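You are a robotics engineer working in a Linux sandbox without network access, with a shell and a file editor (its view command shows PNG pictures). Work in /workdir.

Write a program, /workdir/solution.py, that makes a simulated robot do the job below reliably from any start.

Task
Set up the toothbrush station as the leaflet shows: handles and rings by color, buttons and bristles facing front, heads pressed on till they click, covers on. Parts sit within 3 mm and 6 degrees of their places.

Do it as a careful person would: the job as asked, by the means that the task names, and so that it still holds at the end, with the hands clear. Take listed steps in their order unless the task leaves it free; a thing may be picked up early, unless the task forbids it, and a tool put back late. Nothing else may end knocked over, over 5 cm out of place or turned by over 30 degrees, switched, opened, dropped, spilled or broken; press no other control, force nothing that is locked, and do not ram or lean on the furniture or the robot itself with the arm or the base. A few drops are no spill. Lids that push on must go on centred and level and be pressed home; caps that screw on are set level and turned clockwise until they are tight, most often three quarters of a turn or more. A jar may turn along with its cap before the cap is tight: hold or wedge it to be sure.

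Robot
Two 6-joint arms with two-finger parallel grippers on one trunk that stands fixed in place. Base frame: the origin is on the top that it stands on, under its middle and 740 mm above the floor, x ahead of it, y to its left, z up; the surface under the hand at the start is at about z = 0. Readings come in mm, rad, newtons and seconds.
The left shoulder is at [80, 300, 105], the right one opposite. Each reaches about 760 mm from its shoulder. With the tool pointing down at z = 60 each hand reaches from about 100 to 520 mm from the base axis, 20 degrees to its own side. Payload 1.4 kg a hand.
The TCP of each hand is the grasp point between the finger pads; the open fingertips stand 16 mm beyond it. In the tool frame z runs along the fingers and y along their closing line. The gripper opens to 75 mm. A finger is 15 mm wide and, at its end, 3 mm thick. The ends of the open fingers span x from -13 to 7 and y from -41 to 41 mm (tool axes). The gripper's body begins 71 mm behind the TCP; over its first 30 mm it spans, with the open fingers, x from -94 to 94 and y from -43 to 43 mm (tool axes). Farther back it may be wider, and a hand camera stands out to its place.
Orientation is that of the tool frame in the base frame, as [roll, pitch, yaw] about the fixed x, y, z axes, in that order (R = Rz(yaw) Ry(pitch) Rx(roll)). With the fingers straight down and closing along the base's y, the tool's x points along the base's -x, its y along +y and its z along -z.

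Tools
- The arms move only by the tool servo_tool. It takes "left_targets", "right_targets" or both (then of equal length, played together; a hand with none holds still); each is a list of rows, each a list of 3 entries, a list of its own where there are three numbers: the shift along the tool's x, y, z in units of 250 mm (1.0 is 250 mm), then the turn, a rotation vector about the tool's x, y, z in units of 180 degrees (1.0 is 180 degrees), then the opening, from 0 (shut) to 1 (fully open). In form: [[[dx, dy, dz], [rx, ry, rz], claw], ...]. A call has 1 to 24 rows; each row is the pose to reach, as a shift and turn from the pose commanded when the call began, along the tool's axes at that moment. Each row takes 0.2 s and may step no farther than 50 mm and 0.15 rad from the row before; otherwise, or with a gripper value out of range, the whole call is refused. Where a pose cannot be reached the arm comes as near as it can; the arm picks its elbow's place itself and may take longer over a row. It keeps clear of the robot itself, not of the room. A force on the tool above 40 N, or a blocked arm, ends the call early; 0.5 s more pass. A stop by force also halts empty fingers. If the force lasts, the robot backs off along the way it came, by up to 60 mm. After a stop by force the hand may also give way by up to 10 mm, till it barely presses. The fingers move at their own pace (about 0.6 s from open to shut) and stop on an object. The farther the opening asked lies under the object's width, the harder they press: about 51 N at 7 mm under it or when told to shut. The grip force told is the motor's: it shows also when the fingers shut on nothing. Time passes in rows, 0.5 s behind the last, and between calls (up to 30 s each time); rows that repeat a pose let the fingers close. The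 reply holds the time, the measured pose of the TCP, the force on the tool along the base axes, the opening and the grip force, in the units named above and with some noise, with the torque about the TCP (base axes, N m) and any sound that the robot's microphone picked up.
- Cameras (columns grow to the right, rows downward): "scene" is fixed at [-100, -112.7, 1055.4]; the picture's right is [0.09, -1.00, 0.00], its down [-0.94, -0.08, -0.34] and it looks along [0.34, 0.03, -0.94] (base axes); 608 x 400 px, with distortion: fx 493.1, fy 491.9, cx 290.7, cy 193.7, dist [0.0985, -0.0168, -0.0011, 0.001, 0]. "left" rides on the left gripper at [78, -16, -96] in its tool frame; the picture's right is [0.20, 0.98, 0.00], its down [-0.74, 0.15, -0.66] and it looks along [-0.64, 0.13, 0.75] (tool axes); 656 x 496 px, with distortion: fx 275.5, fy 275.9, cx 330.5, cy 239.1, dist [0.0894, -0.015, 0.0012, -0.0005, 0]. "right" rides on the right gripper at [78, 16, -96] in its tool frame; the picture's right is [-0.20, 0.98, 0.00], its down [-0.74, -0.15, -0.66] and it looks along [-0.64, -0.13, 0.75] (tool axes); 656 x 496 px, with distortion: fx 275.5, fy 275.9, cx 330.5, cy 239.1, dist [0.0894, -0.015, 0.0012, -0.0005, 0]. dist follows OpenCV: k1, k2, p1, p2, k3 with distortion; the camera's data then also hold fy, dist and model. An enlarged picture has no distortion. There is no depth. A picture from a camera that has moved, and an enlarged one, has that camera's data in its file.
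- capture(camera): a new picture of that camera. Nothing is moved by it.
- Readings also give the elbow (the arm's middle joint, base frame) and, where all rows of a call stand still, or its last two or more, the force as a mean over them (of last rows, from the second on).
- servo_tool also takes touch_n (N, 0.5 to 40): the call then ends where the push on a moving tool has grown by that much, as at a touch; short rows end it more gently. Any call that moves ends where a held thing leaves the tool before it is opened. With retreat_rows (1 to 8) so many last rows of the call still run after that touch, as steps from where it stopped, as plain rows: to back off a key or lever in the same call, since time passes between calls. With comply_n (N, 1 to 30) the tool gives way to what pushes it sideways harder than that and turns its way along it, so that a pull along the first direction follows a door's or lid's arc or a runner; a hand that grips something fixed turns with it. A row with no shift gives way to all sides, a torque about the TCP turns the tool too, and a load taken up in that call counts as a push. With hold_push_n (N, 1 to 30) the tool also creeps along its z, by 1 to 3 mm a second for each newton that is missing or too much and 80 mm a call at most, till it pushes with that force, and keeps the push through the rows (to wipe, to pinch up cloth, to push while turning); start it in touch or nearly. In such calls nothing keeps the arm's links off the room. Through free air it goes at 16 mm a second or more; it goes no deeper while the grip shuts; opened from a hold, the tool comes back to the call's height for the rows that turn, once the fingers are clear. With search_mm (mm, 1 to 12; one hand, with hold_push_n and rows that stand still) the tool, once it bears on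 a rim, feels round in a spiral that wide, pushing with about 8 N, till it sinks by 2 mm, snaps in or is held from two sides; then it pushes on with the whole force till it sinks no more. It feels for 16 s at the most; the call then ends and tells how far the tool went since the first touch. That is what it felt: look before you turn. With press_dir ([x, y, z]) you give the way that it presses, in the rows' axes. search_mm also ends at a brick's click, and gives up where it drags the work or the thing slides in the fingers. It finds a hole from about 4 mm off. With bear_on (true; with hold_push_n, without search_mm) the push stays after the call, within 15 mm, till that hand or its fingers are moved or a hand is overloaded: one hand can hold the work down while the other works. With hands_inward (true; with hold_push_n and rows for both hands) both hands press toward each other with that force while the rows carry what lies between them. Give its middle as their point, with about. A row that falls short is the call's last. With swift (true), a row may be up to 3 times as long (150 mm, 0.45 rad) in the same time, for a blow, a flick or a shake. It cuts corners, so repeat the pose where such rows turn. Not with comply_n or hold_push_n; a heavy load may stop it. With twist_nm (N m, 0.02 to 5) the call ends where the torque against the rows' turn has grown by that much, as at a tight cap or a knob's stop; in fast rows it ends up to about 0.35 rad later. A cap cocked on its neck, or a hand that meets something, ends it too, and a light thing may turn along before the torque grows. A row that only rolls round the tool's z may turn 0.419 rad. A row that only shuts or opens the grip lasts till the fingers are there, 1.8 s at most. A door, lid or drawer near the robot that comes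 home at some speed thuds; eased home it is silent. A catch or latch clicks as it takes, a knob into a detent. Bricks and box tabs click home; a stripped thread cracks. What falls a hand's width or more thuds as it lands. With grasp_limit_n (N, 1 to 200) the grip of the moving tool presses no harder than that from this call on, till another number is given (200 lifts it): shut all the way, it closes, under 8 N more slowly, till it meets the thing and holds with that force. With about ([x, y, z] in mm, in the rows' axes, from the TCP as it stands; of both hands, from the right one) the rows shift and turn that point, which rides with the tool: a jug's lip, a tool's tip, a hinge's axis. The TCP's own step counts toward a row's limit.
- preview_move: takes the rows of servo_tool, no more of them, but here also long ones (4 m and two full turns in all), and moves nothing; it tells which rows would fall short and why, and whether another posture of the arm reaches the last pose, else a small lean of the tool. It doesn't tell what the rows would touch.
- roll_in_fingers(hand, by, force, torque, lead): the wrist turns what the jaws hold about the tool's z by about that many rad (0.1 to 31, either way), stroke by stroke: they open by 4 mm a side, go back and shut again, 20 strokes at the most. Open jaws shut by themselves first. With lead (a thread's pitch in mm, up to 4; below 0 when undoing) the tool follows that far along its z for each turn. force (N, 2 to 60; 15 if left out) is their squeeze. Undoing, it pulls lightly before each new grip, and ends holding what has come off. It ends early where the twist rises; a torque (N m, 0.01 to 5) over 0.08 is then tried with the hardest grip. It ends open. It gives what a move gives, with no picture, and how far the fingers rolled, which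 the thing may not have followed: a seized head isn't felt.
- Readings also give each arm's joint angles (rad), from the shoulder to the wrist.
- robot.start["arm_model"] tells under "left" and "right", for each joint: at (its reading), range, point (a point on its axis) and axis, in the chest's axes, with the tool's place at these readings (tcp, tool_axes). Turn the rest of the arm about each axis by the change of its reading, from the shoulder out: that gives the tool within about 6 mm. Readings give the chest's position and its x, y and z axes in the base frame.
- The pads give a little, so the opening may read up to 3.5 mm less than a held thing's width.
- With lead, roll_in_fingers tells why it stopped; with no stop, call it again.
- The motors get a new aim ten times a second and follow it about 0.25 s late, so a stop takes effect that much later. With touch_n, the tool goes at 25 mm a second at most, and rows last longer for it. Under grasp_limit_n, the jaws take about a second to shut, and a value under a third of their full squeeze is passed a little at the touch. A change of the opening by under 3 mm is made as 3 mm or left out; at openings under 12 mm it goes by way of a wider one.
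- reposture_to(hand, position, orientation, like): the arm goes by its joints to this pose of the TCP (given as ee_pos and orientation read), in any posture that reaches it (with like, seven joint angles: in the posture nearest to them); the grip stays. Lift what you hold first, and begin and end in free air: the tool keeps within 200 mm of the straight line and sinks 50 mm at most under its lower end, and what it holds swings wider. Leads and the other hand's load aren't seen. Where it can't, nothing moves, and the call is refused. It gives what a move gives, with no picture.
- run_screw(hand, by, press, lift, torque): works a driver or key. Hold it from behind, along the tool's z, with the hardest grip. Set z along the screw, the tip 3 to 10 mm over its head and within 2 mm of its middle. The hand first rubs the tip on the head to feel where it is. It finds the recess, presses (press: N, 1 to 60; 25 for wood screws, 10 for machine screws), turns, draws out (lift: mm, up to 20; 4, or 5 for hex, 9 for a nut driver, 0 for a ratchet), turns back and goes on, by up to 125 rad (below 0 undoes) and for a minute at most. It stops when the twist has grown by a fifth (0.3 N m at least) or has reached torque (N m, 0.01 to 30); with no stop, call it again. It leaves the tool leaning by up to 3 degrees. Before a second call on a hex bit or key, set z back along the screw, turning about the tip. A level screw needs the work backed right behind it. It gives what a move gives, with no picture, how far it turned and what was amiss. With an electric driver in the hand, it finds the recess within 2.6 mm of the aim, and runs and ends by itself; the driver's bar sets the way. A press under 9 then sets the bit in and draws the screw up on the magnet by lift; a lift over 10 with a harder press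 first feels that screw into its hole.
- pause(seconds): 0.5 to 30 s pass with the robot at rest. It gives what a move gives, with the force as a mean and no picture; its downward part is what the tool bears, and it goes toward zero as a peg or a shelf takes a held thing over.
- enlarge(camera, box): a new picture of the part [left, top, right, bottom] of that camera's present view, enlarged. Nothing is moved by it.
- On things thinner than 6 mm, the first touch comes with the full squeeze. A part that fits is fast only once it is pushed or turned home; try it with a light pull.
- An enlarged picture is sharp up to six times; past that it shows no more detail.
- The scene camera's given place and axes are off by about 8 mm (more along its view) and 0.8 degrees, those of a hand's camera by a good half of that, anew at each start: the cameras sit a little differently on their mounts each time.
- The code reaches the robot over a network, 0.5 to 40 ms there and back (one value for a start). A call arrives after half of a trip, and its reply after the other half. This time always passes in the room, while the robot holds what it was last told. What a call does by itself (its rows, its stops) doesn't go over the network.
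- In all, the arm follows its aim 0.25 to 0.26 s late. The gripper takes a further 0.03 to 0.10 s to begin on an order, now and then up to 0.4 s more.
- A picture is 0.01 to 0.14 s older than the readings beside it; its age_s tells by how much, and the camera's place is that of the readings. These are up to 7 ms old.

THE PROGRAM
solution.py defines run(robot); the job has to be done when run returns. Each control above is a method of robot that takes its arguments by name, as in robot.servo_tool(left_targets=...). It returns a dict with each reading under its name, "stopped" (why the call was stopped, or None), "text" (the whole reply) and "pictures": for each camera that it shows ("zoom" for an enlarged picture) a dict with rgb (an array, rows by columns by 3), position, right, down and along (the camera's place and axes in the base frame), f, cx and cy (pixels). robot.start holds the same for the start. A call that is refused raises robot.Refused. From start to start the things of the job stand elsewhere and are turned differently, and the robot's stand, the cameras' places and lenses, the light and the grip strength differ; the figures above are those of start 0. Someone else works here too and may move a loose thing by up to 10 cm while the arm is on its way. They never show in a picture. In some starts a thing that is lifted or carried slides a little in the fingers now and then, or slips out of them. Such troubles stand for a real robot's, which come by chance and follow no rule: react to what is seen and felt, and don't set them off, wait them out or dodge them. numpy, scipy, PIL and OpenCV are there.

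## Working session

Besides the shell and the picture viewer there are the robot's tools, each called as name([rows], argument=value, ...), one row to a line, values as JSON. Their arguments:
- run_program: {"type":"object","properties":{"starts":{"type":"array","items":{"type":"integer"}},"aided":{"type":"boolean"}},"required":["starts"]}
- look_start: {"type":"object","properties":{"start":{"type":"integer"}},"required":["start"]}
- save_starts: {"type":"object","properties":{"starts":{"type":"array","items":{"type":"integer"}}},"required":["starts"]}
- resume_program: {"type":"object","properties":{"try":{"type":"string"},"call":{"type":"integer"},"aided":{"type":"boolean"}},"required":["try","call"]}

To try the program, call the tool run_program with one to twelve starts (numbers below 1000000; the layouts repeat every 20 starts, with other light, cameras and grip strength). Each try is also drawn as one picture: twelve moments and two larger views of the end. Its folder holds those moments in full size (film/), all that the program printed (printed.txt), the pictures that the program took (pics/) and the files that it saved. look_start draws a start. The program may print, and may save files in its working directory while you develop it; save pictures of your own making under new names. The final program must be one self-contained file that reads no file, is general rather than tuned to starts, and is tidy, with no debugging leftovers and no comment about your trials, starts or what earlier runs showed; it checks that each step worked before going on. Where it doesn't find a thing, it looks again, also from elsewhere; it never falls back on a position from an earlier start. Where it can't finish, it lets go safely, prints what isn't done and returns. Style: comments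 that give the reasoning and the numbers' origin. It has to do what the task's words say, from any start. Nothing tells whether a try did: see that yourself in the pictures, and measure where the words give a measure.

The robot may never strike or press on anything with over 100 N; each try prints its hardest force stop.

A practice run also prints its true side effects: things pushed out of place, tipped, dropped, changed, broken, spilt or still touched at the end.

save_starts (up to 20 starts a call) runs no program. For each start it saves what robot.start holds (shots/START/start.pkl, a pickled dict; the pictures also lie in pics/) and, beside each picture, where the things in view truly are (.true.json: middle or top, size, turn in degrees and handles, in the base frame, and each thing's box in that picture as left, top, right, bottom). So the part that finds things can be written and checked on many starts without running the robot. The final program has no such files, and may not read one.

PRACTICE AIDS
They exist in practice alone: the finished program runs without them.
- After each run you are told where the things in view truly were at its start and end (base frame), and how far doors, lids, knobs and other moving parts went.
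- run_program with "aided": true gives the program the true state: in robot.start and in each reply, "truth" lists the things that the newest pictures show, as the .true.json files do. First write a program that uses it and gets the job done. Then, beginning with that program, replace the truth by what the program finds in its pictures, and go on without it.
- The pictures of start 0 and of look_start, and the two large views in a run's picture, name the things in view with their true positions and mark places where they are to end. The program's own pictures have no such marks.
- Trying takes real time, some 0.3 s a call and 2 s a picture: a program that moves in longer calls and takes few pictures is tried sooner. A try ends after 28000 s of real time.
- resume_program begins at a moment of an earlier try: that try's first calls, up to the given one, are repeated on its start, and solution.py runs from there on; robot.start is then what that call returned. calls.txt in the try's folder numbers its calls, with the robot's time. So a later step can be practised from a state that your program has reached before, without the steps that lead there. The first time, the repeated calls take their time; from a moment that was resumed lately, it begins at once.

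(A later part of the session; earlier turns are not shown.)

```bash
cd /workdir; wc -l src/*; cat src/i_moves.py
```

```text
    11 src/a_about.py
   148 src/a_geom.py
   337 src/b_vision.py
    51 src/c_shapes.py
   206 src/c_tparts.py
   261 src/d_arm.py
   193 src/e_space.py
    83 src/f_calibrate.py
   186 src/g_bench.py
   203 src/g_find.py
   151 src/h_station.py
   494 src/i_moves.py
    93 src/j_job.py
  2417 total


# ----------------------------------------------------------------------------------------------
# Taking a part
# ----------------------------------------------------------------------------------------------
SPARE = 10.0  # mm by which the fingers open wider than the part, at the least


def best_turn(space, part, where, grip, rise, facing, spare=SPARE):
    """The best way to have a grip on a part at a pose, or at one that looks the same, and rise mm over it."""
    options = []
    for alike in part.alike(where):
        T = alike @ grip.pose
        azimuth = attitude_of(T)[0]
        off = abs(wrap(azimuth - facing))
        if off < 125:
            failures = sum(gap(T, failed)[0] < 25 and abs(wrap(azimuth - attitude_of(failed)[0])) < 25
                           for failed in space.arm.shunned)
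            cost = off / 120 + failures + space.blindness(shifted(T, 14 * UP), carry(T, FINGERTIP))
            options.append((cost, [T, shifted(T, rise * UP)], alike))
    return space.best(options, grip.width + spare)


def fitting_grips(bench, part):
    """The grips with which the left hand can seat a part, each with its best choice of the seat's turn."""
    space, facing = bench.space(bench.left, bench.touching(part), alone=True), yaw_of(bench.station.pose) + 90
    choices = [(grip, best_turn(space, part, part.place, grip, part.entries[0] + 20, facing, part.spare))
               for grip in part.grips() if grip.cost < 1.2]
    return [(grip, choice) for grip, choice in choices if choice]


def plan(bench, part, where, grips):
    """The best of the fitting grips for a part that stands at a pose: (mark, grip, pose, place), or None."""
    space, facing = bench.space(bench.left, [part], alone=True), bench.radial(bench.left, where[:3, 3])
    best = None
    for grip, there in sorted(grips, key=lambda entry: entry[0].cost - entry[1].mark):
        if best is None or 2 + there.mark - grip.cost > best[0]:
            here = best_turn(space, part, where, grip, part.lift(grip), facing)
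            if here and (best is None or here.mark + there.mark - grip.cost > best[0]):
                best = here.mark + there.mark - grip.cost, grip, here.note, there.note
    return best


def grasp(bench, arm, part, grip, standard):
    """Comes down on a part, looking twice on the way in case it has been moved, and shuts the fingers."""
    def over(height):
        return shifted(upright(part.pose[:3, 3], yaw_of(part.pose)) @ grip.pose, height * UP)

    arm.shunned.append(over(0))
    bench.travel(arm, over(part.lift(grip)), grip.width + SPARE)
    check_neighbours(bench, arm, part)
    if examine(bench, arm, part, 7) < standard - 0.1:
        raise Lost("the %s isn't where it was" % part.name)
    # The fingers open as wide as the neighbours let them.
    space, top = bench.space(arm, bench.touching(part) if engaged(part) else [part]), arm.tool
    opening = next((grip.width + spare for spare, least in ((18, 6), (14, 4), (SPARE, 1))
                    if space.best([(0, [over(0), over(20)])], grip.width + spare, least)), None)
    if opening is None:
        raise Trouble("the %s can't be reached from this side" % part.name)
    arm.move(over(part.lift(grip) - 5), step=12, opening=opening)
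    arm.settle(over(part.lift(grip) - 5), within=1.5, tries=2)
    # Slowly, for the soft wrist joints trail the others, which bends a fast stroke sideways.
    if arm.move(over(14), step=4) or examine(bench, arm, part, 3) < standard:
        arm.move(top, step=18)
        raise Lost("the %s isn't where it was" % part.name)
    arm.move(over(0), step=5)
    arm.settle(over(0), within=0.9, tries=2)
    arm.grip(0, grasp_limit_n=part.squeeze)
    log('  gripped',round(arm.opening,1),over(0)[:3,3]-arm.tool[:3,3],attitude_of(arm.tool),opening)
    # The pads give by up to 3.5 mm.
    if not -4 < arm.opening - grip.width < 2:
        arm.grip(opening)
        arm.move(top, step=18)
        raise Lost("the fingers missed the %s" % part.name)
    arm.shunned.pop()
    # The fingers centre it between them.
    arm.load, arm.hold = part, inverse(arm.tool) @ part.pose
    arm.hold[1, 3] = inverse(grip.pose)[1, 3]


def take(bench, arm, part, grip, standard):
    grasp(bench, arm, part, grip, standard)
    clear = part.pose[2, 3] + 42
    # If it slides in the fingers as it is lifted, the hand has to go on by as much.
    for _ in range(3):
        if part.pose[2, 3] < clear - 7:
            arm.move(shifted(arm.tool, (clear - part.pose[2, 3]) * UP), step=9)
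            examine(bench, arm, part, 3)


def let_go(arm, spare):
    """Opens the fingers by so many mm and draws them away."""
    arm.relax()
    arm.grip(arm.opening + 1 + spare)
    # Out of the insert's pockets the way is straight up.
    first, back = shifted(arm.tool, 12 * UP), unit(UP - arm.tool[:3, 2])
    arm.move(first, shifted(first, 45 * back), step=9)


def set_down(bench, arm, where):
    """Stands the held part at a pose."""
    part = arm.load
    bench.travel(arm, shifted(where @ inverse(arm.hold), 45 * UP))
    look_round(bench, arm, where[:3, 3])
    examine(bench, arm, part, 3)
    goal = where @ inverse(arm.hold)
    arm.move(shifted(goal, 5 * UP), step=12)
    arm.settle(shifted(goal, 4 * UP), arm.hold[:3, 3], 1.5, 1)
    # The arm's heights are 2 mm uncertain; that much too deep presses with 1 N.
    arm.nudge(shifted(goal, -2.5 * UP), arm.hold[:3, 3], learn=False)
    let_go(arm, 14)
    part.pose = upright([*part.pose[:2, 3], where[2, 3]], yaw_of(part.pose))


def free_places(bench, arm, part, behind):
    """Poses at which a part could stand for a while, the handiest for this arm and the left one first.

    They lie in front of the row of brushes or beside it; behind lets them be on its far side too."""
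    others = bench.space(bench.left, [part], alone=True)
    points = skin(part.pieces, 9)
    row = carry(bench.station.pose, ROW_MIDDLE)[1]
    spots = [np.array([x, y, 0.0]) for x in range(215, 520, 22) for y in row + 22 * np.arange(-6 * behind, 19)]
    # 280 mm from its shoulder an arm has the most ways to grip.
    spots.sort(key=lambda spot: sum((np.linalg.norm(spot - each.chain.base) - 280) ** 2 for each in (arm, bench.left))
               + (spot[0] - 320) ** 2)
    for spot in spots:
        if max(np.linalg.norm(spot - each.chain.base) for each in (arm, bench.left)) > 560:
            continue
        for yaw in range(0, part.period, 30):
            where = upright(spot + bench.on_tray(spot) * TRAY_FLOOR * UP, yaw)
            # The sundries' tray begins some 260 mm behind the row of brushes.
            if carry(where, points)[:, 1].min() > row - 200 and others.gap_to(carry(where, points)) > 12:
                yield where


def pickings(bench, arm, part, where):
    """The ways in which an arm can take a part that stands at a pose, the best first: (mark, grip, pose)."""
    space, facing = bench.space(arm, [part], alone=True), bench.radial(arm, where[:3, 3])
    picks = [(grip, best_turn(space, part, where, grip, part.lift(grip), facing)) for grip in part.grips()]
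    return sorted(((here.mark - grip.cost, grip, here.note) for grip, here in picks if here), key=lambda way: -way[0])


def restage(bench, arm, part, onward, behind, standard):
    """Has an arm stand a part on a free place from which there is a way onward. False if it can't.

    onward gives for a pose a tuple that begins with a mark, or nothing."""
    picks, ways = pickings(bench, arm, part, part.pose), []
    if not picks:
        return False
    if arm is bench.right:
        bench.park(bench.left)
    space = bench.space(arm, [part], alone=arm is bench.left)
    for where in free_places(bench, arm, part, behind):
        facing = bench.radial(arm, where[:3, 3])
        puts = ((pick, best_turn(space, part, where, pick[1], 45, facing)) for pick in picks)
        pick, there = next((put for put in puts if put[1]), (None, None))
        further = there and onward(where)
        if further:
            ways.append((pick[0] + there.mark + further[0], *pick[1:], there.note))
            if len(ways) == 12:
                break
    if ways:
        _, grip, part.pose, where = max(ways, key=lambda way: way[0])
        log('  restage',arm.side,part.name,round(_,1),attitude_of(grip.pose),where[:3,3],yaw_of(where))
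        bench.make_way(arm)
        take(bench, arm, part, grip, standard)
        set_down(bench, arm, where)
    return bool(ways)


def fetch(bench, part, standard):
    """Gets a part into the left hand, with a grip that can seat it."""
    grips = fitting_grips(bench, part)
    if not grips:
        raise Trouble("the place of the %s is out of reach" % part.name)

    def to_seat(where):
        return plan(bench, part, where, grips)

    def to_left(where):
        return next(iter(pickings(bench, bench.left, part, where)), None)

    def to_right(where):
        return next(iter(pickings(bench, bench.right, part, where)), None)

    # Heads are all alike, and so are covers: the one that is easiest to take will do.
    twins = [other for other in bench.parts if type(other) is type(part) and other.paint == part.paint
             and not other.seated and not other.lost]
    twin = max(twins, key=lambda other: (plan(bench, other, other.pose, grips) or [-9 - (other is not part)])[0])
    part.pose, twin.pose = twin.pose, part.pose
    hops = ((bench.left, to_seat, False), (bench.right, to_seat, False), (bench.right, to_left, False),
            (bench.right, to_right, True))
    for hop in range(4):
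        chosen = to_seat(part.pose)
        if chosen:
            break
        if hop == 3 or not any(restage(bench, arm, part, *way, standard) for arm, *way in hops):
            raise Lost("the %s can't be gripped where it stands" % part.name)
    _, grip, part.pose, place = chosen
    log('  plan',round(chosen[0],2),attitude_of(grip.pose),attitude_of(place@grip.pose))
    part.seat = inverse(part.carrier.pose) @ place
    bench.make_way(bench.left)
    take(bench, bench.left, part, grip, standard)


# ----------------------------------------------------------------------------------------------
# Seating a part. The left hand holds it, and the right one lends its camera.
# ----------------------------------------------------------------------------------------------
def underlay(bench, part):
    """What shows where a part's place is."""
    return [part.carrier] if part in bench.sundries else bench.stack(part) or [bench.station]


def post(bench, part, working):
    """Takes the right camera to where it sees a part's way onto its place aslant to the left hand's
    pose working. False if there is no such spot."""
    arm = bench.right
    points = carry(part.place, np.outer([part.entries[-1] - 12, part.entries[0] + 15], UP))
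    middle = points.mean(0)
    way = np.vstack([cube(point, np.array([16, 16, 8])) for point in np.linspace(*points, 4)])
    hand = fingers_at(working, 45) + [Thing(PALM + [CAMERAS["left"]], working)]
    blockers = [other for other in bench.parts if other.seated and other not in bench.stack(part)]
    facing = attitude_of(working)[0]

    def serves(T):
        lens = copy.copy(arm.lens)
        lens.pose, lens.hand = T @ arm.mount, fingers_at(T, 75) + [Thing(PALM, T)]
        sight = middle - lens.eye
        aslant = abs(wrap(np.degrees(np.arctan2(sight[1], sight[0])) - facing, 180))
        return (aslant > 28 and np.linalg.norm(sight) < 380 and lens.shows(lens.project(points), 40).all()
                and all(gap(T, failed)[0] > 50 for failed in arm.shunned)
                and not lens.hidden(way, []).any()
                and not lens.hidden(cube(middle, np.array([6, 6, 12])), blockers).any())

    def options(*choices):
        for aslant, rise, distance, turn, tilt in itertools.product(*choices, (20, 32, 44, 56)):
            azimuth = facing + 180 + aslant
            eye = middle + distance * (np.sin(np.radians(rise)) * UP - np.cos(np.radians(rise)) * heading(azimuth))
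            T = hand_pose(eye, azimuth + turn, tilt) @ pose(-arm.mount[:3, 3])
            if abs(wrap(azimuth + turn - bench.radial(arm, T[:3, 3]))) < 120 and serves(T):
                yield np.abs([abs(aslant) - 45, distance - 260, rise - 22, turn]) @ [0.025, 0.005, 0.02, 0.004], [T]

    arm.correction = np.eye(4)
    space = bench.space(arm, extra=hand + [Thing(PALM, shifted(working, 45 * UP))])
    if serves(arm.tool) and space.clearance(arm.q, 75) > 15:
        return True
    usual = (45, -45, 35, -35, 55, -55), (4, 13, 22, 32), (220, 260, 300, 340), (0, -25, 25)
    cramped = (35, -35, 50, -50, 65, -65, 80, -80), (0, 9, 18, 30, 45), (190, 230, 280, 340), (0, -25, 25, -45, 45)
    for _ in range(3):
        choice = space.best(options(*usual), 75, least=15) or space.best(options(*cramped), 75, least=12)
        log('  post',choice and (round(choice.mark,2),choice.poses[0][:3,3],attitude_of(choice.poses[0])))
        if not choice:
            break
        with contextlib.suppress(Trouble):
            bench.travel(arm, choice.poses[0], 75)
            return True
        arm.shunned.append(choice.poses[0])
    bench.park(arm)
    return False


def watch(bench, part, working):
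    """Posts the right camera, if it can be, and lays its picture on what lies under a part's place.
    False if that isn't where it was."""
    arm, under = bench.right, underlay(bench, part)
    if not post(bench, part, working):
        return True
    middle = carry(part.place, part.entries[-1] * UP)
    look_round(bench, arm, middle)
    picture = arm.look(np.vstack([cube(middle - 20 * UP, 45), carry(part.place, part.view(0))]))
    fit([(picture, thing) for thing in under], [Freedom([picture] + picture.hand, 4, 0.4, middle)], narrowing(5),
        bench.things)
    arm.posted = max(picture.support(thing, bench.things)[0] for thing in under) > 0.45
    log('  watch',picture.eye-(arm.tool@arm.mount)[:3,3],round(max(picture.support(thing, bench.things)[0] for thing in under),2),picture.n)
    if arm.posted:
        arm.correct(picture)
    else:
        arm.shunned.append(arm.tool)
    return arm.posted


def measure(bench, part, points, doubt, loose):
    """Finds a part and what lies under it in enlarged pictures of the points, and corrects the arms by that.

    Each arm may be doubt mm off, and the part loose mm. Returns the part's best support, and the least
    that it or its underlay has in any picture."""
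    left, right = bench.arms
    arms = [left, right] if right.posted else [left]
    pictures = [arm.look(points) for arm in arms]
    stack, under, middle = bench.stack(part), underlay(bench, part), points.mean(0)
    groups = [[picture] + picture.hand + [part] * (arm.load is part) for arm, picture in zip(arms, pictures)]
    if right.posted:
        pictures[1].hand += pictures[0].hand
    movers = sum(groups, stack + [part])
    begun, trials = poses_of(movers), []

    def pooled(picture, things):
        shares, counts = np.array([picture.support(thing, bench.things) for thing in things]).T
        return shares @ counts / counts.sum() if counts.sum() >= 20 else np.nan

    # A fit that has settled on wrong edges is begun again with a wider search, and at last without the right camera.
    for doubt, loose, used in ((doubt, loose, 2), (9, loose, 2), (4, 9, 2), (doubt, loose, 1), (9, loose, 1)):
        put_back(begun)
        freedoms = [in_fingers(left, part, loose) if left.load is part
                    else Freedom(part, loose, (loose, loose, 2 * loose))]
        freedoms += [Freedom(group, doubt, 0.4, middle) for group in groups]
        if stack:
            # A handle has 2 degrees of play in its socket.
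            freedoms.append(Freedom(stack, 0.3, (1, 1, 2), stack[0].pose[:3, 3]))
        fit([(picture, thing) for picture in pictures[:used] for thing in [part] + under], freedoms,
            narrowing(max(doubt, loose)), bench.things)
        shares = np.array([[pooled(picture, things) for picture in pictures[:used]] for things in ([part], under)])
        seen, worst = np.nan_to_num(shares).max(1), np.nan_to_num(shares, nan=1).min()
        trials.append((min(worst, seen.min()) * (1 if used == 2 else 0.7), seen[0], used, poses_of(movers)))
        off = inverse(part.place) @ part.pose  # LOG
        log('  measure',off[:3,3],np.degrees(rotvec(off[:3,:3])),'moved',*[f.moved[:3].round(1) for f in freedoms],np.round(shares,2).tolist(),pictures[0].n)
        if trials[-1][0] > 0.55:
            break
    worst, seen, used, poses = max(trials, key=first)
    put_back(poses if seen > 0.4 else begun)
    if left.load is part:
        left.hold = left.mount @ inverse(pictures[0].pose) @ part.pose
    for arm, picture in zip(arms, pictures):
        arm.correct(picture)
    if used < len(arms) and worst > 0.45:
        right.posted = False
        right.shunned.append(right.tool)
    return seen, worst


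def offset(part):
    """How far a part's foot is beside its place and over it."""
    foot = carry(inverse(part.place), part.pose[:3, 3])
    return np.linalg.norm(foot[:2]), foot[2]


def astray(part, aim):
    """The farthest that a corner of a part's foot is beside where it belongs, shifted by aim."""
    error, foot = inverse(shifted(part.place, aim)) @ part.pose, part.pieces[0].corners
    foot = np.zeros((1, 3)) if part.round else foot[foot[:, 2] == 0]
    return np.linalg.norm((carry(error, foot) - foot)[:, :2], axis=1).max()


def engaged(part):
    """Whether a part is on or in its place, if not yet home."""
    beside, over = offset(part)
    return beside < 8 and -8 < over < part.entries[0] + 1.5


def hand_for(arm, height):
    """The hand's pose that has its part so high over its place."""
    return arm.load.place @ pose(height * UP) @ inverse(arm.hold)


def draw_off(arm):
    """Lifts the held part straight up, clear of its place."""
    arm.move(shifted(arm.tool, max(arm.load.entries[0] + 18 - offset(arm.load)[1], 0) * UP), step=8)


def bring(bench, part):
    """Carries the held part over its place."""
    arm = bench.left
    for _ in range(3):
        if watch(bench, part, hand_for(arm, 0)):
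            bench.travel(arm, hand_for(arm, part.entries[0] + 18))
            look_round(bench, arm, part.place[:3, 3])
            examine(bench, arm, part, 3)
            place = carry(part.place, part.view(part.entries[0] - 10))
            if measure(bench, part, np.vstack([place, extent(part.pieces, part.pose, 4)]), 3, 2)[1] > 0.45:
                return
            arm.move(shifted(arm.tool, 25 * UP))
        bench.locate_station(bench.right)
    raise Trouble("the place of the %s can't be made out" % part.name)


def thread(bench, part, entry):
    """Centres the held part 3 mm over an entry and lowers it past that. False if it keeps catching."""
    arm, points = bench.left, carry(part.place, part.view(entry))
    inward = unit((arm.chain.base - part.place[:3, 3]) * [1, 1, 0])
    slack = part.slack if entry == part.entries[-1] else 1.5
    # Friction holds a part that has caught on a rim, so it is lifted and aimed anew. The later aims cover
    # what the measurement may be off.
    for near, aside in ((0, 0), (0, 0), (0.6, 0), (-0.6, 0), (0, 0.7), (0, -0.7), (1.5, 0), (-1.3, 0)):
        aim = (part.near + near) * inward + aside * np.cross(UP, inward)
        for _ in range(5):
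            arm.settle(shifted(hand_for(arm, entry + 3), aim), arm.hold[:3, 3], 0.8 * slack)
            if measure(bench, part, points, 1.5, 0.7)[1] < 0.4:
                return False
            if astray(part, aim) < slack and offset(part)[1] < entry + 6:
                break
        # 6 mm of lead press with 3 N.
        arm.nudge(shifted(hand_for(arm, entry - 6), aim), arm.hold[:3, 3], learn=False)
        log('  thread',entry,near,aside,np.round(offset(part),1),arm.force)
        if offset(part)[1] < entry - 3:
            return True
        measure(bench, part, points, 1.5, 1)
    return False


def push_home(bench, part):
    """Lowers the threaded part and presses it, harder each time that it stops short of a snap."""
    arm, forces = bench.left, list(part.pushes)
    arm.snapped = False
    if not part.snaps:
        arm.move(hand_for(arm, 1), step=5, force=np.zeros(3))
    while forces and not arm.snapped:
        height = offset(part)[1]
        arm.press(hand_for(arm, max(height - 3, -1)), forces[0], arm.hold[:3, 3])
        log('  press',forces[0],carry(inverse(part.place),part.pose[:3,3]),arm.force,round(arm.opening,1),arm.snapped)
        if not 2 < offset(part)[1] < height - 2:
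            forces.pop(0)
    arm.relax()


def askew(bench, part):
    return 0.0 if part.round else wrap(yaw_of(part.pose) - yaw_of(bench.station.pose), part.period)


def is_home(part):
    """The task's 3 mm, less what the measurement may be off."""
    beside, over = offset(part)
    return beside < 2.3 and over < 1.8 and lean_of(inverse(part.place) @ part.pose) < part.level


def square_up(bench, part):
    """Turns the seated part, still held, till it faces the way the station does."""
    arm = bench.left
    for _ in range(3):
        log('  askew',round(askew(bench, part),1))
        if abs(askew(bench, part)) < 1.5:
            return
        turn = pose(part.pose[:3, 3]) @ upright((0, 0, 0), -askew(bench, part)) @ pose(-part.pose[:3, 3])
        arm.move(turn @ arm.tool, step=4, force=-2 * UP, point=arm.hold[:3, 3])
        measure(bench, part, whole(part), 1.5, 1)


def whole(part):
    return np.vstack([extent(part.pieces, part.pose, 8), carry(part.place, part.view(0))])


def seat(bench, part):
    """Fits the held part on its place and lets it go."""
    arm = bench.left
    for attempt in range(3):
        if not engaged(part):
            bring(bench, part)
        if all(thread(bench, part, entry) for entry in part.entries
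               if offset(part)[1] > entry - 3 or (attempt and entry == part.entries[-1] and not part.snaps)):
            push_home(bench, part)
            measure(bench, part, whole(part), 1.5, 2)
            if arm.snapped or is_home(part):
                square_up(bench, part)
                let_go(arm, part.spare)
                return
        else:
            draw_off(arm)
    draw_off(arm)
    raise Trouble("the %s doesn't go onto its place" % part.name)


def regrip(bench, part, standard):
    """Takes hold again of a part that is on its place but not right."""
    grips = fitting_grips(bench, part)
    if not grips:
        raise Trouble("the place of the %s is out of reach" % part.name)
    grip, there = max(grips, key=lambda entry: entry[1].mark - entry[0].cost)
    part.seat = inverse(part.carrier.pose) @ there.note
    part.pose = min(part.alike(part.pose), key=lambda where: gap(where, part.place)[1])
    watch(bench, part, part.pose @ grip.pose)
    grasp(bench, bench.left, part, grip, standard)


def shows_on_place(bench, part):
    """Measures a part that has been let go on its place: from where the left hand is, and if need be
    from the sides. False if it isn't there."""
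    if measure(bench, part, whole(part), 2, 2)[0] > 0.5:
        return True
    arm, middle = bench.left, carry(part.place, part.height / 2 * UP)
    for turn in (0, -30, 30):
        part.pose = part.place
        if turn and bench.view(arm, middle, 60, yaw_of(bench.station.pose) + 90 + turn, 40):
            look_round(bench, arm, middle)
        if measure(bench, part, whole(part), 4, 4)[0] > 0.5:
            return True
    return False


def check(bench, part):
    """Looks whether a part that has been let go sits right."""
    if not shows_on_place(bench, part):
        raise Lost("the %s has left its place" % part.name)
    if not is_home(part) or abs(askew(bench, part)) > 4:
        raise Trouble("the %s doesn't sit right" % part.name)
    part.seated = True
```

```bash
cd /workdir; cat src/g_find.py src/h_station.py src/j_job.py
```

```text
# ----------------------------------------------------------------------------------------------
# Finding parts
# ----------------------------------------------------------------------------------------------
def extent(pieces, where, margin=0.0):
    corners = np.vstack([piece.corners for piece in pieces])
    low, high = corners.min(0) - margin, corners.max(0) + margin
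    return carry(where, cube((low + high) / 2, (high - low) / 2))


def narrowing(doubt):
    """The reaches of a fit's rounds for a thing that may be doubt mm off."""
    return [reach for reach in (12, 9, 6, 4) if reach <= 1.3 * doubt] + [2.5, 1.5, 0.8, 0.6]


def blob_middle(part, where):
    return carry(where, np.mean(part.blob.heights) * UP + part.blob.ahead * FRONT)


def find_front(picture, part, where, others, freedom):
    """A fit can lay a part's outline well and yet miss the marks on its front. The part is then tried in
    all turns, each time with a new freedom(thing). Returns the best pose."""
    def rating(seen):
        marks = picture.support(seen, others, [part.mark])[0]
        return marks + picture.support(seen, others)[0], marks, seen.pose

    best = rating(Thing(part.pieces, where))
    # 12 degrees are under 3 mm at the marks, which the first reach spans.
    for turn in sorted(range(-180, 180, 12), key=abs):
        if best[1] > 0.82:
            break
        seen = Thing(part.pieces, where @ upright((0, 0, 0), turn))
        if (seen.pose[:3, :3] @ FRONT) @ unit((picture.eye - where[:3, 3]) * [1, 1, 0]) > 0.25:
            spin = Freedom(seen, 0.01, (0.01, 0.01, 8), axes=where[:3, :3])
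            fit([(picture, seen)], [freedom(seen), spin], (2.5, 1.5, 1.5, 0.8, 0.6), others)
            rival = rating(seen)
            best = rival if rival[0] > best[0] + 0.1 and rival[1] > 0.55 else best
    return best[2]


def identify(picture, part, poses, known):
    """Fits a part from each of the poses in turn. Returns the best support and pose."""
    def freedom(thing):
        return Freedom(thing, (8, 8, 3), (1.5, 1.5, 15), blob_middle(part, thing.pose))

    def rating(where):
        share, count = picture.support(Thing(part.pieces, where), known, sheen=False)
        return share / part.plain * (count > 35 and lean_of(where) < 8)

    share, where = 0.0, poses[0]
    for i, guess in enumerate(poses):
        seen = Thing(part.pieces, guess)
        fit([(picture, seen)], [freedom(seen)], narrowing(part.blob.diameter / 2.6), known)
        share, where = max((share, where), (rating(seen.pose), seen.pose), key=first)
        if share > 0.9 or (i > 1 and share < 0.25):
            break
    if part.mark and share > 0.4:
        where = find_front(picture, part, where, known, freedom)
        share = rating(where)
    return share, upright(where[:3, 3], yaw_of(where))


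def apart(a, b):
    """The level distance between two points."""
    return np.linalg.norm((a - b)[:2])


def look_round(bench, arm, middle, but=()):
    """Takes a wide picture and lays it on the known things round a point.

    That corrects the arm in this posture, and brings the tray and the loose parts in view up to date."""
    picture, known = arm.look(), [thing for thing in bench.things if thing not in but]
    near = [thing for thing in known if thing is not arm.load and apart(thing.pose[:3, 3], middle) < 220
            and picture.support(thing, known)[1] > 25]
    loose = [part for part in bench.parts if part in known and not part.seated and part is not arm.load]
    on_tray = [part for part in loose if part.pose[2, 3] < 10 and bench.on_tray(part.pose[:3, 3])]
    rigid = [picture] + picture.hand + [arm.load] * (arm.load is not None)
    begun, trials = poses_of(rigid + known), []
    # An arm can be farther off than the first reach: if most things are missed, the fit is begun from round about.
    for shift in [np.zeros(3)] + [13 * heading(azimuth) for azimuth in range(0, 360, 60) if len(near) > 2]:
        put_back(begun)
        camera = Freedom(rigid, 7, 0.7, middle)
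        camera.move(np.r_[shift, 0, 0, 0])
        own = {part: Freedom(part, (2, 2, 1), (0.5, 0.5, 2)) for part in loose if part in near}
        # Only the station tells whether it is the tray or the camera that isn't where it was thought to be.
        tray = [Freedom([bench.tray] + on_tray, (3, 3, 0.5), (0.01, 0.01, 0.7), middle)] if (
            arm is bench.left and on_tray and bench.station in near) else []
        fit([(picture, thing) for thing in near], [camera, *tray, *own.values()], (11, 8, 5, 3, 2, 1), known)
        sure = [thing for thing in near if picture.support(thing, known)[0] > 0.6]
        log('  round',len(sure),'of',len(near),camera.moved[:3],np.degrees(camera.moved[3:]),[f.moved[:3] for f in tray],round(max([np.linalg.norm(f.moved[:3]) for p,f in own.items() if p in sure],default=0),1),picture.n)
        unfounded = [own[part] for part in own if part not in sure]
        unfounded += tray * (bench.station not in sure or len(set(sure) & set(on_tray)) < 2) + [camera] * (not sure)
        for freedom in unfounded:
            freedom.move(-freedom.moved)
        trials.append((2 * len(sure) >= len(near), poses_of(rigid + known)))
        if trials[-1][0]:
            break
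    put_back(max(trials, key=first)[1])
    arm.correct(picture)
    return picture


def scan(bench, arm, wanted, around, reach, standard=0.62, picture=None):
    """Looks for parts from where the arm stands: patches of their paint in a wide picture, each then
    checked in an enlarged one. Returns the parts that weren't found."""
    picture, missing, tried = picture or look_round(bench, arm, around, wanted), list(wanted), set()
    for part in wanted:
        known = [thing for thing in bench.things if thing not in missing]
        others = [thing for thing in known if isinstance(thing, Part)]

        def vacant(point):
            return all(apart(other.pose[:3, 3], point) > 15 for other in others)

        def unexplained(poses):
            middle = blob_middle(part, poses[0])
            return ((type(part), part.paint, *middle) not in tried and vacant(middle)
                    and not picture.hidden(middle[None], others)[0])

        for poses in itertools.islice(filter(unexplained, part.guesses(picture, around, reach)), 4):
            tried.add((type(part), part.paint, *blob_middle(part, poses[0])))
            close = arm.look(extent(part.pieces, poses[0], 14))
            share, where = identify(close, part, poses, known)
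            log('  scan',part.name,poses[0][:2,3],round(share,2),where is not None and (where[:3,3],round(yaw_of(where))),close.n)
            if share > standard and vacant(where[:3, 3]):
                part.pose, part.lost = where, False
                missing.remove(part)
                break
    return missing


def search(bench, part, standard):
    """Finds a part anew: from over the place where it was last seen, then from round about."""
    last = part.pose[:3, 3] * [1, 1, 0] if part.pose is not None else bench.home_of(part)
    arm = bench.nearer(last)
    bench.make_way(arm)
    ahead = unit(last - arm.chain.base)
    for forth, aside, turn in ((25, 0, 0), (25, -70, -25), (25, 70, 25), (110, 0, 0), (-60, 0, 35), (25, 0, -60),
                               (25, 0, 60)):
        point = last + forth * ahead + aside * np.cross(UP, ahead) + 20 * UP
        if bench.view(arm, point, 110 + part.height / 2, bench.radial(arm, point) + turn, 18):
            if not scan(bench, arm, [part], last, 170, standard):
                return check_neighbours(bench, arm, part)
    raise Lost("the %s can't be found" % part.name)


def examine(bench, arm, part, doubt):
    """Refines the pose of a part that is within doubt mm of where it is thought to be, or that has slid
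    down in the fingers. Returns its support."""
    def freedom(thing):
        return in_fingers(arm, thing, doubt) if held else Freedom(thing, (doubt, doubt, 2), (0.8, 0.8, 1.5 * doubt))

    def rating(where):
        return picture.support(Thing(part.pieces, where), others)[0] / part.plain

    held, others = arm.load is part, [thing for thing in bench.things if thing is not part]
    drops = [-drop * UP for drop in np.arange(0, min(31, part.height - part.tips[1]) if held else 1, 5)]
    picture = arm.look(np.vstack([extent(part.pieces, shifted(part.pose, drop), doubt + 2) for drop in drops]))
    share, where = 0.0, part.pose
    # A fit can settle on the wrong edges, so a poor one is begun again from elsewhere.
    starts = [(drop, doubt) for drop in drops] + [(rise * UP, 0) for rise in (0, 2, -2)]
    for shift, reach in starts + [(0.8 * doubt * heading(azimuth), doubt) for azimuth in range(0, 360, 60)]:
        seen = Thing(part.pieces, shifted(part.pose, shift))
        fit([(picture, seen)], [freedom(seen)], narrowing(reach), others)
        share, where = max((share, where), (rating(seen.pose), seen.pose), key=first)
        if share > 0.85:
            break
    # Between shut fingers the marks lie in the dark.
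    if part.mark and share > 0.4 and not held:
        where = find_front(picture, part, where, others, freedom)
        share = rating(where)
    log('  examine',part.name,where[:3,3],round(yaw_of(where),1),round(lean_of(where),1),'moved',where[:3,3]-part.pose[:3,3],np.degrees(rotvec(where[:3,:3]@part.pose[:3,:3].T)),round(share,2),shift.any(),picture.n)
    if share > 0.45:
        part.pose = where
        if held:
            arm.hold = inverse(arm.tool) @ part.pose
    return share


def in_fingers(arm, thing, doubt):
    """How a held thing can move: hardly along the closing line, and it turns most easily round that."""
    return Freedom(thing, (doubt, 0.3 + doubt / 5, doubt), (doubt / 2, doubt, doubt / 2),
                   arm.tool[:3, 3], arm.tool[:3, :3])


def check_neighbours(bench, arm, part):
    """Finds again the loose parts near a part that are no longer where they were."""
    picture, gone = look_round(bench, arm, part.pose[:3, 3]), []
    for other in bench.parts:
        if other is part or other.seated or other.pose is None or gap(other.pose, part.pose)[0] > 200:
            continue
        middle, half = blob_middle(other, other.pose), other.blob.diameter / 2
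        points = np.vstack([cube(middle, half + 3), middle])
        rest = [thing for thing in bench.parts if thing is not other and thing.pose is not None]
        if picture.shows(picture.project(points), 10).all() and not picture.hidden(points, rest).any():
            # Allowing for the arm's errors, some of its paint has to show within 10 mm.
            probes = middle + np.array(list(itertools.product((-10, -5, 0, 5, 10), repeat=3)))
            if np.nanmean(picture.painted(picture.project(probes), other.paint)) < 0.03:
                gone.append(other)
    if gone:
        log('  gone',[other.name for other in gone],picture.n)
        for other in scan(bench, arm, gone, part.pose[:3, 3], 200, picture=picture):
            other.lost = True


# ----------------------------------------------------------------------------------------------
# Step 1: the station
# ----------------------------------------------------------------------------------------------
def survey_handles(bench):
    """Finds the handles, and from their row the tray."""
    arm = bench.left
    for handle in bench.handles:
        handle.pose, handle.lost = None, True
    for point, azimuth in (((370, 190), -10), ((370, 110), -20), ((360, 280), 0), ((370, 190), -45), ((370, 190), 25)):
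        missing = [handle for handle in bench.handles if handle.pose is None]
        if missing and bench.view(arm, np.array([*point, 50.0]), 190, azimuth, 28):
            scan(bench, arm, missing, np.array([380.0, 190, 0]), 220)
    feet = [handle.pose[:3, 3] for handle in bench.handles if handle.pose is not None]
    if len(feet) < 4:
        raise Trouble("the handles can't be found")
    feet = np.array(sorted(feet, key=lambda foot: -foot[1]))
    row = feet[3] - feet[0]
    tray = bench.tray.pose = upright(feet.mean(0) * [1, 1, 0], np.degrees(np.arctan2(row[1], row[0])))
    # Bins and cloths stand some way past the tray's left rim.
    bench.zones["bins"] = Thing([Piece(slab((300, 400), (0, 150), at=(-335, -60)))], tray)
    bench.zones["brushes"] = Thing([Piece(slab((220, 28), (0, 146))), Piece(slab((200, 16), (0, 71), at=(0, -64))),
                                    Piece(slab((250, 130), (0, 35), at=(0, -150)))], tray)


def survey(bench, arm, parts, zone_name, views):
    """Finds parts, so that the hands can keep clear of them, and drops the zone that stood in for them.

    Each view is a point, the hand's distance from it, and its turn from the shoulder's azimuth."""
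    for point, distance, turn in views:
        missing = [part for part in parts if part.pose is None]
        if missing and bench.view(arm, point, distance, bench.radial(arm, point) + turn, 15):
            scan(bench, arm, missing, bench.home_of(missing[0]), 210)
    for part in parts:
        if part.pose is None:
            with contextlib.suppress(Lost):  # it may show once others are out of the way
                search(bench, part, 0.55)
    del bench.zones[zone_name]


def station_goal(bench):
    """Where the station is best worked on: its front along the tray's right rim."""
    rim = carry(bench.tray.pose, [[125, 37, 0], [125, -213, 0]])[:, 1].min()
    # 15 mm from the rim, and as near as keeps it 30 mm from the trunk's foot, which is 50 mm in radius.
    beside = np.clip(15 - rim, 0, 50)
    return upright([135 + np.sqrt(80 ** 2 - beside ** 2), rim - 85.0, 0], 180)


def pull_along(arm, path):
    """Takes the hand through a level path against the friction of what it drags."""
    lag, twist = np.zeros(3), 0.0
    # The soft wrist trails by up to 15 mm and 8 degrees: each stretch makes up for the last one's lag.
    for goals in [path[i:i + 4] for i in range(1, len(path), 4)] + [path[-1:]] * 3:
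        pull = 3 * unit((goals[-1][:3, 3] - arm.tool[:3, 3]) * [1, 1, 0])
        if arm.move(*[pose(T[:3, 3] + lag, rot(twist * UP) @ T[:3, :3]) for T in goals], step=20, force=pull):
            return
        log('  drag',goals[-1][:3,3]-arm.tool[:3,3],np.degrees(rotvec(goals[-1][:3,:3]@arm.tool[:3,:3].T)),arm.force,round(arm.opening,1))
        lag = np.clip(lag + 0.7 * (goals[-1][:3, 3] - arm.tool[:3, 3]) * [1, 1, 0], -20, 20)
        twist = np.clip(twist + 0.7 * rotvec(goals[-1][:3, :3] @ arm.tool[:3, :3].T)[2], -0.2, 0.2)


def drag_station(bench, waypoints):
    """Grips the station's bar with the right hand and slides it toward the last waypoint, as far as
    the wrist can roll."""
    arm, station = bench.right, bench.station
    path = [station.pose]
    for waypoint in waypoints:
        distance, angle = gap(path[-1], waypoint)
        path += [blend(path[-1], waypoint, share)
                 for share in np.linspace(0, 1, int(max(distance / 12, angle / 0.09)) + 2)[1:]]
    # The tips go 15 mm down the bar's sides, which keeps them 4 mm over the fence.
    grips = [hand_pose(ROW_MIDDLE + UP, azimuth, 0) for azimuth in (0, 180)]
    space = bench.space(arm, [station, bench.zones.get("station")])

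    def steps(grip):
        for i, where in enumerate(path):
            q, mark = space.comfortable(where @ grip)
            if mark < 0.3 or space.clearance(q, 60 if i else 75) < 5:
                return i
        return len(path)

    grip = max(grips, key=steps)
    path = path[:steps(grip)]
    if len(path) < 2:
        raise Trouble("the station's bar can't be gripped")
    bench.travel(arm, shifted(station.pose @ grip, 55 * UP), 75)
    seen = Thing(STATION, station.pose)
    picture = arm.look()
    fit([(picture, seen)], [Freedom(seen, (5, 5, 3), (1, 1, 2), carry(seen.pose, ROW_MIDDLE))], (6, 4, 2, 1))
    if picture.support(seen)[0] < 0.6:
        return
    goal = upright(seen.pose[:3, 3], yaw_of(seen.pose)) @ grip
    arm.settle(shifted(goal, 25 * UP), within=2)
    # A grip that is wider than the bar has caught the fence after all.
    for rise in (0, 4):
        arm.grip(75)
        arm.move(shifted(goal, rise * UP), step=8)
        arm.grip(0)
        if arm.opening < 60:
            break
    log('gripped',arm.opening, seen.pose[:3,3],station.pose[:3,3],len(path))
    bench.station_moves += 1
    try:
        if abs(arm.opening - 56) < 5:
            pull_along(arm, [shifted(where @ grip, (arm.tool[2, 3] - (path[0] @ grip)[2, 3]) * UP) for where in path])
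            station.pose = upright((arm.tool @ inverse(grip))[:3, 3] * [1, 1, 0], yaw_of(arm.tool @ inverse(grip)))
    finally:
        arm.relax()
        arm.grip(75)
        arm.move(shifted(arm.tool, 55 * UP), step=15)


def place_station(bench):
    """Slides the station on the table until it faces the brush tray."""
    goal = station_goal(bench)
    # Turning, it sweeps a circle of 152 mm: that fits between the trays, the trunk and the leaflet.
    hub = np.array([240.0, goal[1, 3] - 77.0, 0])
    for attempt in range(8):
        now = bench.station.pose
        distance, angle = gap(now, goal)
        log('station',now[:3,3],yaw_of(now),'goal',goal[:3,3])
        # The soft arm can't make the last small corrections, and the work doesn't depend on them.
        if distance < 6 + 2 * attempt and angle < np.radians(3 + attempt / 2):
            return
        turning = [upright(hub, yaw_of(now)), upright(hub, 180)] if angle > np.radians(12) else []
        drag_station(bench, turning + [goal])
        bench.locate_station(bench.right)
    raise Trouble("the station can't be turned toward the tray")


def set_up(bench):
    left, right = bench.arms
    if not bench.wake(right, [(260, -110), (260, -40), (260, -200), (200, -110), (320, -110)]):
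        raise Trouble("the station can't be found")
    bench.calibrate(right, [(130, -45, 20), (130, 45, 20), (150, 0, 42), (90, 0, 8)])
    bench.park(right)
    bench.wake(left, [carry(bench.station.pose, ROW_MIDDLE)[:2] + [0, shift] for shift in (0, 60, 120)])
    bench.calibrate(left, [(170, -30, 35), (150, 25, 30)])
    survey_handles(bench)
    bench.park(left)
    place_station(bench)
    survey(bench, right, bench.sundries, "sundries",
           [(SUNDRIES_GROUND + [*shift, 30], 165, turn) for shift, turn in
            (((15, 20), 0), ((15, -80), 0), ((-60, 70), -35), ((40, -20), 35), ((-50, -90), 25), ((0, 110), -35))])
    del bench.zones["station"]
    bench.calibrate(left, [(130, -20, 20), (140, -45, 38), (120, 25, 25), (70, -10, 30)])
    survey_handles(bench)  # again, now that the arm is known better
    survey(bench, left, bench.rings + bench.covers + bench.heads, "brushes",
           [(carry(bench.tray.pose, [*place, 20]), 140, turn) for place, turn in
            (((0, -115), 15), ((0, -30), 15), ((-50, -170), -30), ((50, -170), 40), ((-70, -90), 20), ((70, -90), 0))])


# ----------------------------------------------------------------------------------------------
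# The job
# ----------------------------------------------------------------------------------------------
def put_aside(bench, arm):
    """Leaves whatever an arm holds on its place if it is that far, else on a free one."""
    part = arm.load
    if part is None:
        return
    if engaged(part):
        return let_go(arm, part.spare)
    grip, space = Grip(0, inverse(arm.hold), arm.opening), bench.space(arm, [part])
    for where in free_places(bench, arm, part, arm is bench.right):
        there = best_turn(space, part, where, grip, 45, bench.radial(arm, where[:3, 3]))
        if there:
            return set_down(bench, arm, there.note)
    raise Trouble("there is no free place for the %s" % part.name)


def fit_part(bench, part):
    """Gets a part onto its place, whatever has to be done over again. Returns why it failed, or None."""
    why = None
    for attempt in range(4):
        # A part that is hard to make out in this light gets by with less support the next time.
        standard = 0.62 if attempt < 2 else 0.52
        try:
            for arm in bench.arms:
                put_aside(bench, arm)
            if attempt:
                bench.park(bench.right)
            if part.lost:
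                search(bench, part, standard)
            (regrip if engaged(part) else fetch)(bench, part, standard)
            seat(bench, part)
            check(bench, part)
            return None
        except Trouble as trouble:
            part.lost, why = part.lost or isinstance(trouble, Lost), str(trouble)
            log('  TROUBLE',why,getattr(bench.left.robot,'n',0))
    return why


def do_step(bench, parts):
    """Does one step of the leaflet. A part that fails gets another turn after the others, which may
    have been in its way."""
    for _ in range(3):
        reasons = [fit_part(bench, part) for part in parts if not part.seated]
    if any(reasons):
        raise Trouble("; ".join(filter(None, reasons)))


def inspect(bench):
    """Looks over the finished station from its front, and marks what has since left its place."""
    arm, front = bench.left, yaw_of(bench.station.pose) + 90
    bench.park(bench.right)
    # The toothpaste's turn shows only from aslant.
    for parts, height, aslant, tilt in ((bench.covers, 170, 0, 40), (bench.sundries, 45, 30, 25)):
        middle = np.mean([part.place[:3, 3] for part in parts], axis=0) * [1, 1, 0] + height * UP
        if bench.view(arm, middle, 110, front + aslant, tilt):
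            look_round(bench, arm, middle)
            for part in parts:
                part.lost = not shows_on_place(bench, part)
                # From one side only, the measurement itself is up to 2 mm off.
                part.seated = not part.lost and max(offset(part)) < 4.5 and abs(askew(bench, part)) < 5
                log('  inspect',part.name,np.round(offset(part),1),round(askew(bench,part),1),part.seated)


def clear_away(bench):
    """Leaves both hands empty and well away from the station."""
    for arm in bench.arms:
        try:
            put_aside(bench, arm)
            bench.park(arm)
        except (Trouble, arm.robot.Refused) as trouble:
            print("Couldn't clear the %s hand: %s." % (arm.side, trouble))


def run(robot):
    bench = Bench(robot)
    try:
        set_up(bench)
        for _ in range(2):
            for parts in bench.steps:
                do_step(bench, parts)
            inspect(bench)
            if all(part.seated for part in bench.parts):
                break
    except (Trouble, robot.Refused) as trouble:
        print("Stopped: %s." % trouble)
    clear_away(bench)
    undone = [part.name for part in bench.parts if not part.seated]
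    print("Not done: %s." % ", ".join(undone) if undone else "The station is set up.")
```

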